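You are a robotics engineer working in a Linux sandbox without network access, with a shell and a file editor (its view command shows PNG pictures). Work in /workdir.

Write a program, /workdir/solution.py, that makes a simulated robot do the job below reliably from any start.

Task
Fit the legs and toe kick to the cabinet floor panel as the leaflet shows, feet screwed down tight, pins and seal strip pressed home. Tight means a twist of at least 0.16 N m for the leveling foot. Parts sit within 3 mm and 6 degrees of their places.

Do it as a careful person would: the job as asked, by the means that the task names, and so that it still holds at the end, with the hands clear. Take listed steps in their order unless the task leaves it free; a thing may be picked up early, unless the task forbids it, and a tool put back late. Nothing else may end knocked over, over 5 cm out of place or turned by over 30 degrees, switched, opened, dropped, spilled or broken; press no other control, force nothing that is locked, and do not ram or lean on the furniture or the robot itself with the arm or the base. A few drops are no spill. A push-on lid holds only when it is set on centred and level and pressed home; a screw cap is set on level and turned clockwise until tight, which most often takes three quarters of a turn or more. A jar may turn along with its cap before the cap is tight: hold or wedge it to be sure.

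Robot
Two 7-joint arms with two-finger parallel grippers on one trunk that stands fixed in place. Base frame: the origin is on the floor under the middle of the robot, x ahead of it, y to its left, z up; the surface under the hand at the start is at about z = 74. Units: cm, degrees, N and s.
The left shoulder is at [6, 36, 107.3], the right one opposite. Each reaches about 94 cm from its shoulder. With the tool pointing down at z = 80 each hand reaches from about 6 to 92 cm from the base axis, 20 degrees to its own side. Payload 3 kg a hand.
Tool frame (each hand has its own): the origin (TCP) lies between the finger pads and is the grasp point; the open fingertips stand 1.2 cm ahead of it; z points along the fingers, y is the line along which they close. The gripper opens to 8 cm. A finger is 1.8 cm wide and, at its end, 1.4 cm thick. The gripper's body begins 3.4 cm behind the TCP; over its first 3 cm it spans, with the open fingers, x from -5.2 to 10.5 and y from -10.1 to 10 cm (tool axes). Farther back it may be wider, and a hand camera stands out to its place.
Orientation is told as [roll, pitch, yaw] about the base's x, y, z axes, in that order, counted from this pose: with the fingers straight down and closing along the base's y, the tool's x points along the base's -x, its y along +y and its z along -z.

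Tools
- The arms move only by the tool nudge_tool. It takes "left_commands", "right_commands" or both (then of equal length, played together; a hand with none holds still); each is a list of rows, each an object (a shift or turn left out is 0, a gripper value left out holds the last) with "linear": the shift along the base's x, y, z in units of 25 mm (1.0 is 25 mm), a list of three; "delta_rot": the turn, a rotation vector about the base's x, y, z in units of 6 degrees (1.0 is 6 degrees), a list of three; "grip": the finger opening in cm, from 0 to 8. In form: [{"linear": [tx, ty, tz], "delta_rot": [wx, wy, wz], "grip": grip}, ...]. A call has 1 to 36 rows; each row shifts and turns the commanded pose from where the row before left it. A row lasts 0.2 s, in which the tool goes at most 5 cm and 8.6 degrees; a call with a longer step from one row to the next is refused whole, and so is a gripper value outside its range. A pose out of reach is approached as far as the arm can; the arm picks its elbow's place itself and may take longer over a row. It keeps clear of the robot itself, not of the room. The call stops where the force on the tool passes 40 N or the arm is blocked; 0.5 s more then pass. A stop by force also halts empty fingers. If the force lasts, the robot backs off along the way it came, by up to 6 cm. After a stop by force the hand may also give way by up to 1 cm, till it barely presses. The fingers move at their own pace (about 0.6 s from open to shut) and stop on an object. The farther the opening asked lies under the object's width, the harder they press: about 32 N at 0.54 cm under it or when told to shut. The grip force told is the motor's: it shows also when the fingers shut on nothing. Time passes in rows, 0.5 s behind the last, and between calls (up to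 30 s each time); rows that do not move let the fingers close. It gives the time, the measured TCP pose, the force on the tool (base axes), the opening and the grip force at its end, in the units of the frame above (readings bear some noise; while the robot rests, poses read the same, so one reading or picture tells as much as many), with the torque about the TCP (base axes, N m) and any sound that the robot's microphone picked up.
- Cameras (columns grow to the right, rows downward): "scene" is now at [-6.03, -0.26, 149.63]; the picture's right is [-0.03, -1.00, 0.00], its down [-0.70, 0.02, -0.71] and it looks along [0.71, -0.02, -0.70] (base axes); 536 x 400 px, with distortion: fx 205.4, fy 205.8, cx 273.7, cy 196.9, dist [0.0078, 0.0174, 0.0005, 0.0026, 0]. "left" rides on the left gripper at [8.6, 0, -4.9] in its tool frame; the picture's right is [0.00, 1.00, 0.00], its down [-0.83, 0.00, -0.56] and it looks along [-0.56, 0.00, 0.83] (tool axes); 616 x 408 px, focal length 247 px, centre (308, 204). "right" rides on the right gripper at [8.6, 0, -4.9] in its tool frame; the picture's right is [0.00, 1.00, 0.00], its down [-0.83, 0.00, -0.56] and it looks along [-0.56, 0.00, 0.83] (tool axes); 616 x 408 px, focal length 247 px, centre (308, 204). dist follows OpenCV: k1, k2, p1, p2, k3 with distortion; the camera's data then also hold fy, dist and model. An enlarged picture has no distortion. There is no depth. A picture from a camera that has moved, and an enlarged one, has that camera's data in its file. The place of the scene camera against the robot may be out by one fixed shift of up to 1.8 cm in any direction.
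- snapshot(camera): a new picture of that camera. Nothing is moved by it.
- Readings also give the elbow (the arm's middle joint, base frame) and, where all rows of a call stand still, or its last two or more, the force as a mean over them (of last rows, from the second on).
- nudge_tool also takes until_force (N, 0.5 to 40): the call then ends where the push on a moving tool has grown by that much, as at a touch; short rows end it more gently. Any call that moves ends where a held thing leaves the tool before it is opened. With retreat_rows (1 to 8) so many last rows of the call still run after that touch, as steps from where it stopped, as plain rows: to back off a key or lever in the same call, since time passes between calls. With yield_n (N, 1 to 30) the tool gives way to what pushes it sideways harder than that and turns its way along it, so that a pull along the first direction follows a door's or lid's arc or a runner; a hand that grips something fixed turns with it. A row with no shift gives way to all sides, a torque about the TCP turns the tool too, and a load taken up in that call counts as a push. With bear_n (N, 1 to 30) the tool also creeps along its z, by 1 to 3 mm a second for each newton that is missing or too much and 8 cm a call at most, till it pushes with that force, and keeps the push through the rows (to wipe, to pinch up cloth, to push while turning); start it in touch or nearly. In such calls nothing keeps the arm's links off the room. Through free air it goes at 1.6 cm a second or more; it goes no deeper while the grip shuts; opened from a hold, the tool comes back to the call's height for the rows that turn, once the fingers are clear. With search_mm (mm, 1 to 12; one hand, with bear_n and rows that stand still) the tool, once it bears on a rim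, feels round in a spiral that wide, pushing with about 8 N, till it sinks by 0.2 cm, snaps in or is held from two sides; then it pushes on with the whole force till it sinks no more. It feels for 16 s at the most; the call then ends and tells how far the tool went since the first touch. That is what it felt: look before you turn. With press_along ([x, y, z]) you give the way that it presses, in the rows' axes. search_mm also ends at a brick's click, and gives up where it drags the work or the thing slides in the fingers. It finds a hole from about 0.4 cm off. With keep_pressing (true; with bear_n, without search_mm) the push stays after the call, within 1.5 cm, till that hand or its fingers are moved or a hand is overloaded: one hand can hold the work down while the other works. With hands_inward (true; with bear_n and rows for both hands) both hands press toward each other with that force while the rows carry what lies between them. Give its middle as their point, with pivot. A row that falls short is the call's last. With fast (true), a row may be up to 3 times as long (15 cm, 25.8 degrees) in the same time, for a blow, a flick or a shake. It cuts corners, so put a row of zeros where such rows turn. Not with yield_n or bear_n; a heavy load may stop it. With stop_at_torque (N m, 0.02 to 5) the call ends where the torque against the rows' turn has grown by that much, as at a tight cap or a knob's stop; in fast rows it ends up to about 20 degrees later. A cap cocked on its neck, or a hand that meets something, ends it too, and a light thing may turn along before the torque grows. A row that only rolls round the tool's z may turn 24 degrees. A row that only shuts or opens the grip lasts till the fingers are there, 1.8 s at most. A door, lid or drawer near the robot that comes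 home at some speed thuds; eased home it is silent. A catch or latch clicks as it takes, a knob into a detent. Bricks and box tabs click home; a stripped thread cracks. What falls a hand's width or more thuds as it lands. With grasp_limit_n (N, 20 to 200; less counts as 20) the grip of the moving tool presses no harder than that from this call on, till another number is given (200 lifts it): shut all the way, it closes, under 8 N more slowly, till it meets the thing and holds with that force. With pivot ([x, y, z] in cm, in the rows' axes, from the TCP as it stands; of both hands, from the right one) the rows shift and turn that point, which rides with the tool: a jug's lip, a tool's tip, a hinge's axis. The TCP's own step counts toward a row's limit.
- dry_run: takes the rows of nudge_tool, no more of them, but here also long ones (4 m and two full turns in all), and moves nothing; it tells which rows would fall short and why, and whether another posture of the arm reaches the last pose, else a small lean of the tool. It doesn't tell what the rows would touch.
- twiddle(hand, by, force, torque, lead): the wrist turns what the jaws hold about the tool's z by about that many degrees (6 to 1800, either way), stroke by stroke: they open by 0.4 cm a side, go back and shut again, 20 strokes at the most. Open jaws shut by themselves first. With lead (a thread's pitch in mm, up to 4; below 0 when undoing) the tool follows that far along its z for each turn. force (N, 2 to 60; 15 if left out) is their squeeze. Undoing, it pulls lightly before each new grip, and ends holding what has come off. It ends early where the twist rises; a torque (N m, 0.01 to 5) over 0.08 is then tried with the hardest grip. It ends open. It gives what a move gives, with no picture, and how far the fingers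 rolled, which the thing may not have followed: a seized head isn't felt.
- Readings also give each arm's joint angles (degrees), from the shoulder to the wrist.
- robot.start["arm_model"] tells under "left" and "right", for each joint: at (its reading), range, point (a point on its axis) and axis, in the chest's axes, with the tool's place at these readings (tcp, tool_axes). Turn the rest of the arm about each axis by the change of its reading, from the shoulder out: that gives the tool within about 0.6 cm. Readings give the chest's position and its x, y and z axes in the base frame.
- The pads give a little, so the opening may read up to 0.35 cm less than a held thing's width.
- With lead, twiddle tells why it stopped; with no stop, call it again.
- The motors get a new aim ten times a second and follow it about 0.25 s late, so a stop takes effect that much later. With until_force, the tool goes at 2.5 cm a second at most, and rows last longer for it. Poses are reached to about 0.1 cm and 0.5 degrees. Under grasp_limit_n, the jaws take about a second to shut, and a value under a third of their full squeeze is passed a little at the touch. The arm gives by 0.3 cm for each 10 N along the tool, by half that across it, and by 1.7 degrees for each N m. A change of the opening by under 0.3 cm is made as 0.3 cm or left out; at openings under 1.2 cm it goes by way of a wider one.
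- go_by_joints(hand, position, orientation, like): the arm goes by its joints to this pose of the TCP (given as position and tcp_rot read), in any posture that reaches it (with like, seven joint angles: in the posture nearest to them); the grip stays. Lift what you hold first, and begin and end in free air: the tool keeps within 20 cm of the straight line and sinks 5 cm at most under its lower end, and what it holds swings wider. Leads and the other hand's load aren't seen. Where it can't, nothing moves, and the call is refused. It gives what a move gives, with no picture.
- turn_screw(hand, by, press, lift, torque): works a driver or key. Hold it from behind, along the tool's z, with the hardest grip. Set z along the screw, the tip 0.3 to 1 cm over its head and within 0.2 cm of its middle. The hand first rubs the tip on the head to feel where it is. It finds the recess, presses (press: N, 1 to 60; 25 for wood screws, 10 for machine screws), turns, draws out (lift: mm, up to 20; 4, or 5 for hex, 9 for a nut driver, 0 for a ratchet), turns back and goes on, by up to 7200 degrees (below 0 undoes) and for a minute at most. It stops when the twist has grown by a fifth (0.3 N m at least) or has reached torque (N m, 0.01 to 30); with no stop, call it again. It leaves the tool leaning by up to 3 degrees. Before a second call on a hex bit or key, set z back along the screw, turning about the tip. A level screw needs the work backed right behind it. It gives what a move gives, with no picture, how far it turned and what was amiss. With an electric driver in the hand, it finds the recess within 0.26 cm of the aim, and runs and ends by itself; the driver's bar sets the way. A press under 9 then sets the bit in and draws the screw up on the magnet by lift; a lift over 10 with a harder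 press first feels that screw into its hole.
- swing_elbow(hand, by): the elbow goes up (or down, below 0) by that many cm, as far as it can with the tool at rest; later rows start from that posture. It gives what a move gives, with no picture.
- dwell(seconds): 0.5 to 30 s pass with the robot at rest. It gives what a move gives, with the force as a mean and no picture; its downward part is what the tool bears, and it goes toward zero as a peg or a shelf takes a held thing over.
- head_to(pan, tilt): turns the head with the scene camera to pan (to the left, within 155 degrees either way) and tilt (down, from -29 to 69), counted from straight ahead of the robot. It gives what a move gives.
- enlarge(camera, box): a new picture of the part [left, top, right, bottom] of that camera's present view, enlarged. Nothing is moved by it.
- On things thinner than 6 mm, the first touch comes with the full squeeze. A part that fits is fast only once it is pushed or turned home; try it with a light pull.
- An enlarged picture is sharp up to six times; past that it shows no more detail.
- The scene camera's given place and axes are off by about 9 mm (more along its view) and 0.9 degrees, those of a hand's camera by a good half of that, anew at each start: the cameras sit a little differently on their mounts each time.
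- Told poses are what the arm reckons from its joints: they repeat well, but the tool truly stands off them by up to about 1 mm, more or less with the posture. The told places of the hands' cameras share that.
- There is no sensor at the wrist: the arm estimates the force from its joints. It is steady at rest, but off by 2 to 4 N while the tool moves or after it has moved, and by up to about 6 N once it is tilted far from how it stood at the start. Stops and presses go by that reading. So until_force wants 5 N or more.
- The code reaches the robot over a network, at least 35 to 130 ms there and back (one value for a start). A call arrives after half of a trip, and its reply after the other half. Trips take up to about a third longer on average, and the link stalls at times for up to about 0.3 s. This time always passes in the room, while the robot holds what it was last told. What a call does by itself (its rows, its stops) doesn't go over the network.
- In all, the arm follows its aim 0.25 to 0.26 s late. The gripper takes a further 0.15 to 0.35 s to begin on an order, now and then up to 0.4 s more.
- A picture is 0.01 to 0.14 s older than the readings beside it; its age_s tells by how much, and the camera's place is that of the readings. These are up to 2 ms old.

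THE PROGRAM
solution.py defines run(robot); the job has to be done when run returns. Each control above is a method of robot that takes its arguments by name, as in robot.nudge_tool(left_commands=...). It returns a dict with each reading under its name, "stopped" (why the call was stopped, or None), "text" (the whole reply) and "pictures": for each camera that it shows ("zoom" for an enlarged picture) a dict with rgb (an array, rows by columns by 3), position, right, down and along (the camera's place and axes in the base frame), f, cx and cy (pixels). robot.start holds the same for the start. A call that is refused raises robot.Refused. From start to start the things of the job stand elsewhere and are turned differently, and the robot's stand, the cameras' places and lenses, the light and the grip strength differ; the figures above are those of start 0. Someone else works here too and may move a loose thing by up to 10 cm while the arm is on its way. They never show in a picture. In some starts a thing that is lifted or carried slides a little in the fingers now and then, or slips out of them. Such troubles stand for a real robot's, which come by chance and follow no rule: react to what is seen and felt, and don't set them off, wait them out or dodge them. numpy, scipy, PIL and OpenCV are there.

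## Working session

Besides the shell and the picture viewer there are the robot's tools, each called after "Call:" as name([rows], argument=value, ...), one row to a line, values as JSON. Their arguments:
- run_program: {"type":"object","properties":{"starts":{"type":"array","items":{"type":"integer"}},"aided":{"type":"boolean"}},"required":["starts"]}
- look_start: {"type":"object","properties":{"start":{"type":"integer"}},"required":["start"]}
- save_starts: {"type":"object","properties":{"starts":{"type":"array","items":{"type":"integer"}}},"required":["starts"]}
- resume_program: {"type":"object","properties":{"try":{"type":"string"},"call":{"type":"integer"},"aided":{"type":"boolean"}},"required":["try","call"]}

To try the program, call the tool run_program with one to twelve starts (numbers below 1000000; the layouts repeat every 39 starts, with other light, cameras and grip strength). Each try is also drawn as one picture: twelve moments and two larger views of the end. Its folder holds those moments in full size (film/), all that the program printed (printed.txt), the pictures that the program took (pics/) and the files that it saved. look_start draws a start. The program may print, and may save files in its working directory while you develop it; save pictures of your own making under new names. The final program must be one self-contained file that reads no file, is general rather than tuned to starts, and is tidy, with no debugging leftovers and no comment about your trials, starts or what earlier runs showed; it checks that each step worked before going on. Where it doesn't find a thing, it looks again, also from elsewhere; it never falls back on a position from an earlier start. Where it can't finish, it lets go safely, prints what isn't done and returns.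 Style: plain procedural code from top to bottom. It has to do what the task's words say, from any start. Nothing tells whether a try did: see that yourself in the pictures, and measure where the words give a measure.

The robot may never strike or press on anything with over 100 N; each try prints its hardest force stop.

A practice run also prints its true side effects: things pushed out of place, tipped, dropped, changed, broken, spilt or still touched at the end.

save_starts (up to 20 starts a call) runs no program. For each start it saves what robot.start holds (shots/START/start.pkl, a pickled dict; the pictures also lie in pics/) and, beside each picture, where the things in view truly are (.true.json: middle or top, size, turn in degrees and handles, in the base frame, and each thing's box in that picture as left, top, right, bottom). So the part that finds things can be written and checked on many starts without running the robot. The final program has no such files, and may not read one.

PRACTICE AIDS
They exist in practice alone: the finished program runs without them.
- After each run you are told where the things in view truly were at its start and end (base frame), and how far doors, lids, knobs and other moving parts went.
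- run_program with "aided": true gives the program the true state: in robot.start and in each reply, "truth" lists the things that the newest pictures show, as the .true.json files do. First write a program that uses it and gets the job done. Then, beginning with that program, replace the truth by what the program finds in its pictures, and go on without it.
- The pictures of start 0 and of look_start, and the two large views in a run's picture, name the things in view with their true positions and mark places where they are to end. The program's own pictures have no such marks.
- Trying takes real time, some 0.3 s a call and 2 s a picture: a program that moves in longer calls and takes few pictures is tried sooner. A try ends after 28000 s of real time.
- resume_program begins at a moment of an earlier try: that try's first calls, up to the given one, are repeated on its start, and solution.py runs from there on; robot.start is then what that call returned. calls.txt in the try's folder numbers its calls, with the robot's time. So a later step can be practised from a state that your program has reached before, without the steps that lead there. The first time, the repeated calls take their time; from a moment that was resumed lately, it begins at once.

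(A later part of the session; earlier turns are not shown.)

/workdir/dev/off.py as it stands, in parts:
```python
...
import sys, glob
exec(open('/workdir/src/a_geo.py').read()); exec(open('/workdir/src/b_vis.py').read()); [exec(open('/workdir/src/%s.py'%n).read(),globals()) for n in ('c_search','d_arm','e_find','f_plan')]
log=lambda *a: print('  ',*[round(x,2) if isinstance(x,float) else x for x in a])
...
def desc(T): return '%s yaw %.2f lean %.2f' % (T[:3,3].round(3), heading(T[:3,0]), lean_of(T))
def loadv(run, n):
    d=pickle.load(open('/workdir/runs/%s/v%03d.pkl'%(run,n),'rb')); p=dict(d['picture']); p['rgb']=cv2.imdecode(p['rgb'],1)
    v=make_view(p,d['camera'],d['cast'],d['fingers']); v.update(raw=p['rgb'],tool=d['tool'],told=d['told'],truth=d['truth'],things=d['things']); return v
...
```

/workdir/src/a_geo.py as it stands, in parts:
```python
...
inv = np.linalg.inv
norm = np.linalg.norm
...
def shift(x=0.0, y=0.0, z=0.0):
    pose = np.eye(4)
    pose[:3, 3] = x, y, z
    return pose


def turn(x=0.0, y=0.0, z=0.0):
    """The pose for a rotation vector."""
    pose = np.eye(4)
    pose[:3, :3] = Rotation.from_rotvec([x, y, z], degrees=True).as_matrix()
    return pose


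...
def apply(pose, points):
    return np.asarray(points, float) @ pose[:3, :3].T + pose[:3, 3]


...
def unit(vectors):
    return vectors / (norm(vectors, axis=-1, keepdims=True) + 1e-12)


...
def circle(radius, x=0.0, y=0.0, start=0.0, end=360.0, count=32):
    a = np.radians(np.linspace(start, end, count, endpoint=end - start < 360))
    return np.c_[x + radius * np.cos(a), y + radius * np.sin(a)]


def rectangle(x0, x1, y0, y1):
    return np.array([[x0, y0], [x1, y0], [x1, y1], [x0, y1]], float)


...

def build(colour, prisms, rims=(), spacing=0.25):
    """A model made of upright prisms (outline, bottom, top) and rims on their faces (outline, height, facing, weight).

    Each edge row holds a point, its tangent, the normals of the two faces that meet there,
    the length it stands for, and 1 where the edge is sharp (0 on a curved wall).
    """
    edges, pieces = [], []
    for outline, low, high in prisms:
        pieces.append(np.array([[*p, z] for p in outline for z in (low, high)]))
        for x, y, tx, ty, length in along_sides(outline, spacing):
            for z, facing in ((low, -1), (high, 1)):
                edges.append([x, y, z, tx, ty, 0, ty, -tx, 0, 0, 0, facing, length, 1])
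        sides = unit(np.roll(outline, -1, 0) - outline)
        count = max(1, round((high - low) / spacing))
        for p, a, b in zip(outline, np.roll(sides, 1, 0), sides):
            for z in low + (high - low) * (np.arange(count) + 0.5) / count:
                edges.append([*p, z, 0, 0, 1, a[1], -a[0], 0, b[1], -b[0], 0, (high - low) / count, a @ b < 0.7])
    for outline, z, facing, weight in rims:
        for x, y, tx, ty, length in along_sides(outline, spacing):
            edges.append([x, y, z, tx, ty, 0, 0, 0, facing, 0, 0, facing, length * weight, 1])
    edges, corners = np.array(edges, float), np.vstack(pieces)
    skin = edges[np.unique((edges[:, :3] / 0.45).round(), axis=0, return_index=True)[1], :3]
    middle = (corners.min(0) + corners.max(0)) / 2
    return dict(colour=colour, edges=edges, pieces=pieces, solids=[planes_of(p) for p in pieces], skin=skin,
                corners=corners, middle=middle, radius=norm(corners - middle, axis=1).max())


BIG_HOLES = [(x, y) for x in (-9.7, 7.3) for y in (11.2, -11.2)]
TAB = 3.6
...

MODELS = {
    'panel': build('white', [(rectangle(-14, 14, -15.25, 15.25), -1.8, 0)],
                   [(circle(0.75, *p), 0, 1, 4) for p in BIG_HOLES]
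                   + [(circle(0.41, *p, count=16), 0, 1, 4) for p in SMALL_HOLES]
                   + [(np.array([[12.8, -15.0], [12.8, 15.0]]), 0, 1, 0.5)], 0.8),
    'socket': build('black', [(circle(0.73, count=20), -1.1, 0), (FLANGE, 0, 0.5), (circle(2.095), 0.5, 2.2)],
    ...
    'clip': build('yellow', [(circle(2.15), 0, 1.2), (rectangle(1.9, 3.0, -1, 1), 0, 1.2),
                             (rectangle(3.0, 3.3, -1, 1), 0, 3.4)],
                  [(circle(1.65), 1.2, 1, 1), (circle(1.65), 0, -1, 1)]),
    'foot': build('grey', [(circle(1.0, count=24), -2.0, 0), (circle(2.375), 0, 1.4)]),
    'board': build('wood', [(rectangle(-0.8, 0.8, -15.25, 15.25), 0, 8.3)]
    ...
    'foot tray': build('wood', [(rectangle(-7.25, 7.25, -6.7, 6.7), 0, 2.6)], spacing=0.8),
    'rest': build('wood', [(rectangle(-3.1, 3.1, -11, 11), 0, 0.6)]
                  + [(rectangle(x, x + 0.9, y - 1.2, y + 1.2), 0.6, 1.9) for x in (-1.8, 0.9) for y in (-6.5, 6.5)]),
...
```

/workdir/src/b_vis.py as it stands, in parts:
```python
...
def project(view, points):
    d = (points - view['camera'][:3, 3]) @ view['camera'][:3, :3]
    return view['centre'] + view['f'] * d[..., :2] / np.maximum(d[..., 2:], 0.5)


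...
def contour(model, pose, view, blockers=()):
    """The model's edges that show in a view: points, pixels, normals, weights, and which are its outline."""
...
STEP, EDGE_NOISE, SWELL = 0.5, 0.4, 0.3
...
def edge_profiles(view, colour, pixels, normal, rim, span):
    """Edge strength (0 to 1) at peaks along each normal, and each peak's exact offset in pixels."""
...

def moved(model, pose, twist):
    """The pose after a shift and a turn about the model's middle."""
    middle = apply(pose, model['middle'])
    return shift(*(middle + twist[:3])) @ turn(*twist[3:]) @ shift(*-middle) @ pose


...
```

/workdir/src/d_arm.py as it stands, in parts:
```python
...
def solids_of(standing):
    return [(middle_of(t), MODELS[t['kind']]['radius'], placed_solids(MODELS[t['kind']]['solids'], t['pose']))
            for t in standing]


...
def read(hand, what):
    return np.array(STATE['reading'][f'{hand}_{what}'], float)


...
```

View /tmp/m.png

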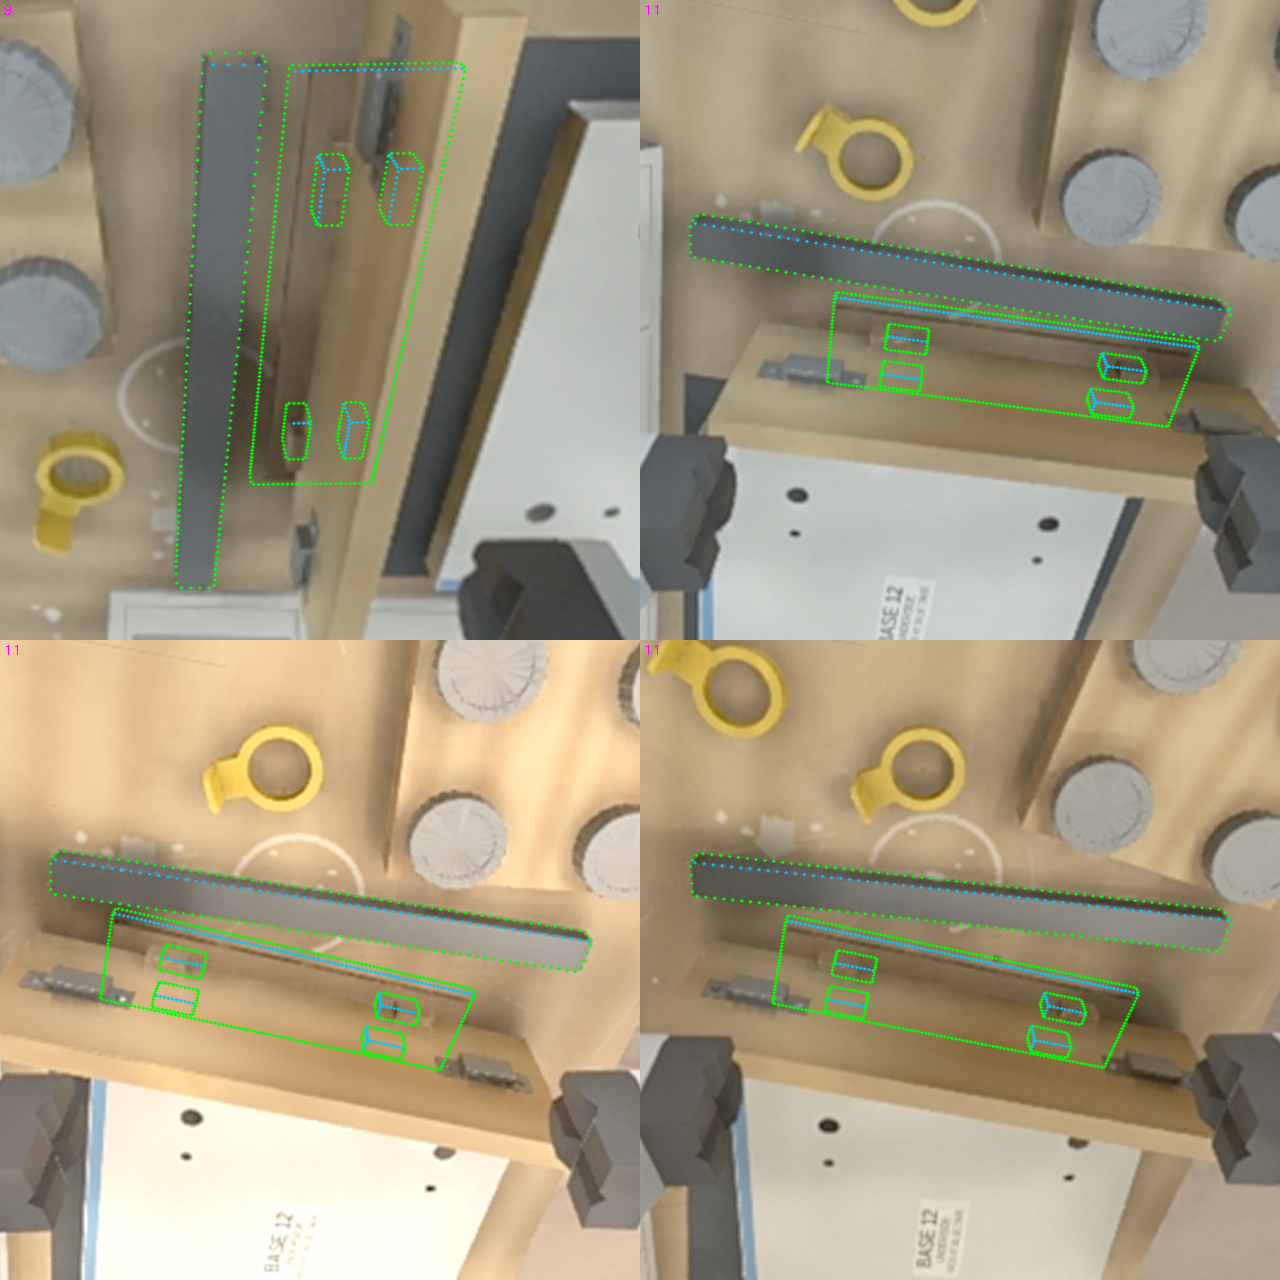

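```bash
cd /workdir && ls runs/012_start4/film runs/012_start4/pics | head -30; python3 - <<'E'
import cv2
im=cv2.imread('runs/012_start4/film.png'); print(im.shape)
cv2.imwrite('/tmp/m.png', im[im.shape[0]*55//100:])
E
```

```text
runs/012_start4/film:
00_0s.png
01_32s.png
02_85s.png
03_147s.png
04_185s.png
05_235s.png
06_293s.png
07_365s.png
08_454s.png
09_649s.png
10_904s.png
11_1136s.png

runs/012_start4/pics:
000_left.json
000_left.png
000_right.json
000_right.png
000_scene.json
000_scene.png
003_right.json
003_right.png
006_right.json
006_right.png
008_right.json
008_right.png
011_right.json
011_right.png
013_right.json
(1000, 1280, 3)
```

View /tmp/m.png

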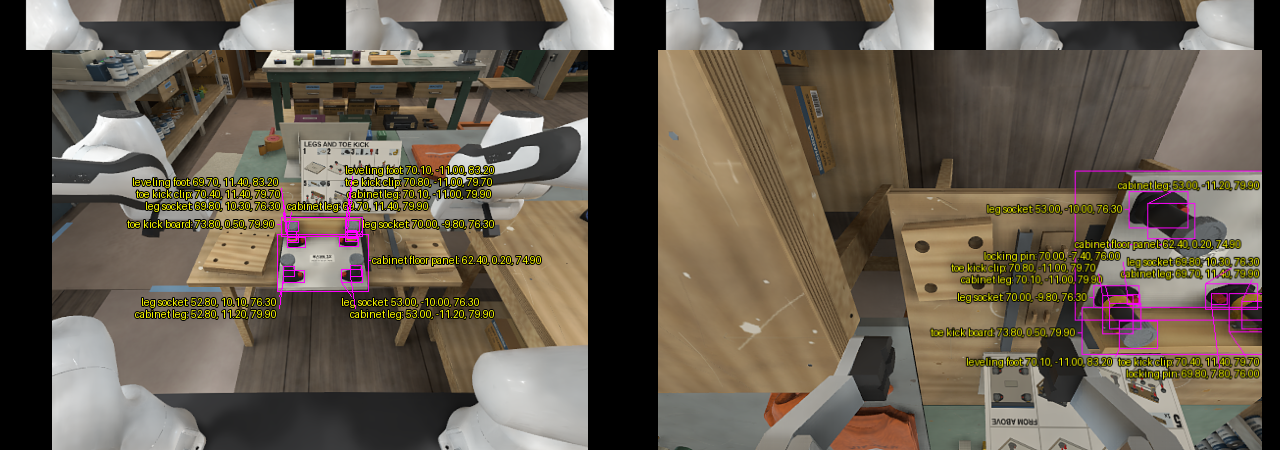

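```bash
cd /workdir && python3 - <<'E'
s=open('src/a_geo.py').read()
old=s[s.index("def build(colour"):s.index("    for outline, z, facing, weight in rims:")]
new='''def prism(outline, low, high, spacing, pose=np.eye(4)):
    """Corners and edges of a prism.

    Each edge row holds a point, its tangent, the normals of the two faces that meet there,
    the length it stands for, and 1 where the edge is sharp (0 on a curved wall).
    """
    edges = [[x, y, z, tx, ty, 0, ty, -tx, 0, 0, 0, facing, length, 1]
             for x, y, tx, ty, length in along_sides(outline, spacing) for z, facing in ((low, -1), (high, 1))]
    sides = unit(np.roll(outline, -1, 0) - outline)
    count = max(1, round((high - low) / spacing))
    for p, a, b in zip(outline, np.roll(sides, 1, 0), sides):
        for z in low + (high - low) * (np.arange(count) + 0.5) / count:
            edges.append([*p, z, 0, 0, 1, a[1], -a[0], 0, b[1], -b[0], 0, (high - low) / count, a @ b < 0.7])
    edges = np.array(edges, float)
    edges[:, :12] = edges[:, :12] @ np.kron(np.eye(4), pose[:3, :3].T)
    return apply(pose, [[*p, z] for p in outline for z in (low, high)]), edges


def build(colour, prisms, rims=(), spacing=0.25):
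    """A model made of prisms (outline, bottom, top, turn) and rims on level faces (outline, height, facing, weight)."""
    pieces, edges = zip(*(prism(*numbers[:3], spacing, *numbers[3:]) for numbers in prisms))
    edges = list(np.vstack(edges))
'''
s=s.replace(old,new)
s=s.replace("pieces=pieces, solids","pieces=list(pieces), solids")
s=s.replace("(rectangle(3.0, 3.3, -1, 1), 0, 3.4)],","(TONGUE, 3.0, 3.3, turn(y=90) @ turn(z=90))],")
s=s.replace("\nMODELS = {","TONGUE = np.array([[-1, 0], [1, 0], [1, 3.05], [0.72, 3.4], [-0.72, 3.4], [-1, 3.05]])\n\nMODELS = {")
s=s.replace("(circle(2.375), 0, 1.4)","(circle(2.315), 0, 1.4)")
s=s.replace("rectangle(-3.1, 3.1, -11, 11), 0, 0.6","rectangle(-2.7, 2.7, -11, 11), 0, 0.6")
open('src/a_geo.py','w').write(s)

s=open('src/b_vis.py').read()
s=s[:s.index("def moved(model")]+'''def about(pivot, twist):
    """The motion for a shift and a turn about a point."""
    return shift(*(pivot + twist[:3])) @ turn(*twist[3:]) @ shift(*-pivot)


def measure_edges(group, motion, pivot, views, reach):
    """Edge profiles of the moved group in all views, with how each edge goes in the picture for a further twist."""
    parts = []
    for (kind, pose, blockers), view in product(group, views):
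        points, pixels, normal, weight, rim = contour(MODELS[kind], motion @ pose, view, blockers)
        pull = np.stack([((project(view, points + 0.01 * axis) - pixels) * normal).sum(1) / 0.01
                         for axis in np.eye(3)], 1)
        rates = np.c_[pull, np.radians(np.cross(points - apply(motion, pivot), pull))]
        parts.append((view, MODELS[kind]['colour'], pixels, normal, rim, weight, rates))
    rim, weight, rates = (np.concatenate([part[k] for part in parts]) for k in (4, 5, 6))
    span = int(np.clip(norm(rates * reach, axis=1).max(initial=0) + 3, 3, 40) / STEP)
    strength, offset = map(np.vstack, zip(*(edge_profiles(*part[:5], span) for part in parts)))
    return strength, offset, rates, weight * np.where(rim, 1.0, 0.6), rim, span


SCATTER = np.random.default_rng(0).normal(size=(1200, 6))


def fit_group(group, pivot, views, doubt, axes=np.eye(3)):
    """Fits things (kind, pose, blockers) that move as one to the edges in the views.

    doubt tells how far off they may be: three shifts and three turns about the pivot, along the given axes.
    Gives the motion that puts them right, and the share of their edges that were found.
    """
    frame = np.kron(np.eye(2), axes) * np.maximum(doubt, 1e-4)
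    strength, _, rates, weight, _, span = measure_edges(group, np.eye(4), pivot, views, 2.5 * norm(frame, axis=1))
    if weight.sum() < 4:
        return np.eye(4), 0.0
    rates = rates @ frame / STEP
    rows = np.arange(len(weight))[:, None]
    best = np.zeros(6)
    for scale in (1.0, 0.5, 0.25, 0.1):
        blur = max(1.2, 0.3 * scale * np.median(norm(rates, axis=1)))
        soft = gaussian_filter1d(maximum_filter1d(strength, 2 * int(blur) + 1, axis=1), blur / 2, axis=1)
        trials = np.vstack([best, best + scale * SCATTER])
        cells = np.clip(np.rint(rates @ trials.T).astype(int) + span, 0, 2 * span)
        best = trials[(weight @ soft[rows, cells] / weight.sum() - 0.004 * (trials ** 2).sum(1)).argmax()]
    for width in (1.5, 1.0, 0.7):
        strength, offset, rates, weight, rim, _ = measure_edges(group, about(pivot, frame @ best), pivot, views, 0)
        if weight.sum() < 4:
            return np.eye(4), 0.0
        rates, change = np.c_[rates @ frame, SWELL * rim], np.zeros(7)
        for _ in range(4):
            agree = strength * np.exp(-0.5 * ((offset - (rates @ change)[:, None]) / width) ** 2)
            rows = np.arange(len(weight)), agree.argmax(1)
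            trust = weight * agree[rows] / EDGE_NOISE ** 2
            change = np.linalg.solve(rates.T * trust @ rates + np.eye(7),
                                     rates.T * trust @ offset[rows] - np.r_[best, 0])
        best = best + change[:6]
    return about(pivot, frame @ best), weight @ agree[rows] / weight.sum()


def fit(kind, pose, views, doubt, blockers=(), centre=None):
    """Fits one thing, turning it about a point of its own (its middle if none is given); gives pose and score."""
    pivot = apply(pose, MODELS[kind]['middle'] if centre is None else centre)
    motion, score = fit_group([(kind, pose, blockers)], pivot, views, doubt)
    return motion @ pose, score
'''
open('src/b_vis.py','w').write(s)
s=open('src/a_geo.py').read()
s=s.replace("import cv2\n","from itertools import product\n\nimport cv2\n")
open('src/a_geo.py','w').write(s)
E
cat > /tmp/t.py <<'E'
exec(open('/workdir/dev/off.py').read())
import time
# composite fit: consistency against truth
for run,ns in (('012_start4',(51,52,54,55,57,58,60,61,63,66,69,70,72,73,75,76,78,79)),):
  for n in ns:
    v=loadv(run,n); T=v['things']
    P=[t for t in T if t['kind']=='panel'][0]
    for t in T:
        if t['state']=='fitted':
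            loc=(inv(P['pose'])@t['pose'])[:3,3]; x,y=min(BIG_HOLES,key=lambda h:norm(np.array(h)-loc[:2]))
            S=P['pose']@shift(x,y)@turn(z=-90*np.sign(y))
            if t['kind']=='socket': t['pose']=S
            if t['kind']=='pin': t['pose']=S@shift(TAB,0,.5)
            if t['kind']=='leg': t['pose']=S@shift(0,0,.5)
            if t['kind']=='foot': t['pose']=S@shift(0,0,7.7)
            if t['kind']=='clip': t['pose']=P['pose']@shift(x,y,2.2)
        if t['state']=='held': t['pose']=shift(*(v['tool'][:3,3]-[0,0,{'leg':6.2}.get(t['kind'],1.45)]))
    G=[t for t in T if t['state']=='fitted' or t is P]
    t0=time.time()
    M,s=fit_group([(t['kind'],t['pose'],solids_of([u for u in T if u is not t])) for t in G],P['pose'][:3,3],[v],[.15,.15,.06,.01,.01,.5])
    dt=time.time()-t0
    Q,s2=fit('panel',P['pose'],[v],[.15,.15,.06,.01,.01,.5],solids_of([u for u in T if u is not P]))
    print(n,desc(M@P['pose']),round(s,2),'|',desc(Q),round(s2,2),[(t['centre'][:2],t['yaw']) for t in v['truth'] if 'panel' in t['name']],round(dt,2))
E
python3 /tmp/t.py
```

```text
51 [62.499 -0.086 75.741] yaw 1.19 lean 0.01 0.57 | [62.468 -0.004 75.819] yaw 1.06 lean 0.00 0.66 [([62.4, 0.2], -89.0)] 0.16
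52 [62.507 -0.061 75.758] yaw 1.23 lean 0.01 0.56 | [62.517 -0.001 75.831] yaw 1.07 lean 0.00 0.66 [([62.4, 0.2], -89.0)] 0.19
54 [62.68  -0.003 75.759] yaw 1.01 lean 0.00 0.56 | [62.712 -0.241 75.738] yaw 1.14 lean 0.00 0.79 [([62.4, 0.2], -89.0)] 0.21
55 [62.691 -0.062 75.737] yaw 1.01 lean 0.02 0.58 | [62.716 -0.243 75.718] yaw 1.10 lean 0.00 0.71 [([62.4, 0.2], -89.0)] 0.23
57 [62.442  0.062 75.661] yaw 1.12 lean 0.01 0.58 | [62.75   0.031 75.666] yaw 1.25 lean 0.00 0.62 [([62.4, 0.2], -89.0)] 0.17
58 [62.468  0.009 75.743] yaw 1.28 lean 0.01 0.56 | [62.756 -0.058 75.68 ] yaw 1.16 lean 0.00 0.56 [([62.4, 0.2], -89.0)] 0.22
60 [62.666 -0.053 75.862] yaw 1.09 lean 0.04 0.58 | [62.887 -0.068 75.784] yaw 1.02 lean 0.01 0.54 [([62.4, 0.2], -89.0)] 0.38
61 [62.746 -0.053 75.815] yaw 0.73 lean 0.06 0.52 | [62.867 -0.063 75.787] yaw 1.01 lean 0.01 0.56 [([62.4, 0.2], -89.0)] 0.39
63 [62.476  0.111 75.797] yaw 0.13 lean 0.03 0.56 | [62.493  0.049 75.88 ] yaw 0.21 lean 0.00 0.73 [([62.4, 0.2], -89.0)] 0.23
66 [62.653  0.138 75.786] yaw 0.15 lean 0.01 0.53 | [62.65   0.143 75.821] yaw 0.21 lean 0.01 0.68 [([62.4, 0.2], -89.0)] 0.34
69 [62.466  0.063 75.711] yaw 0.17 lean 0.02 0.48 | [62.485  0.031 75.846] yaw 0.18 lean 0.00 0.68 [([62.4, 0.2], -89.0)] 0.3
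70 [62.5    0.253 75.729] yaw 0.09 lean 0.01 0.54 | [62.455  0.081 75.917] yaw 0.18 lean 0.00 0.67 [([62.4, 0.2], -89.0)] 0.3
72 [62.666  0.203 75.865] yaw 0.07 lean 0.03 0.44 | [62.534  0.187 76.003] yaw 0.25 lean 0.00 0.55 [([62.4, 0.2], -89.0)] 0.44
73 [62.696  0.196 75.792] yaw 0.10 lean 0.01 0.44 | [62.667  0.427 75.847] yaw 0.08 lean 0.00 0.68 [([62.4, 0.2], -89.0)] 0.41
75 [62.516  0.071 75.747] yaw 0.11 lean 0.01 0.52 | [62.3   -0.032 75.896] yaw 0.17 lean 0.00 0.86 [([62.4, 0.2], -89.0)] 0.3
76 [62.527  0.079 75.805] yaw 0.22 lean 0.02 0.56 | [62.29   0.011 75.931] yaw 0.16 lean 0.00 0.74 [([62.4, 0.2], -89.0)] 0.31
78 [62.718 -0.014 75.84 ] yaw 0.14 lean 0.05 0.45 | [62.498  0.207 75.919] yaw 0.10 lean 0.00 0.72 [([62.4, 0.2], -89.0)] 0.42
79 [62.636  0.038 75.816] yaw 0.14 lean 0.01 0.5 | [62.436  0.012 75.965] yaw 0.23 lean 0.00 0.6 [([62.4, 0.2], -89.0)] 0.44
```

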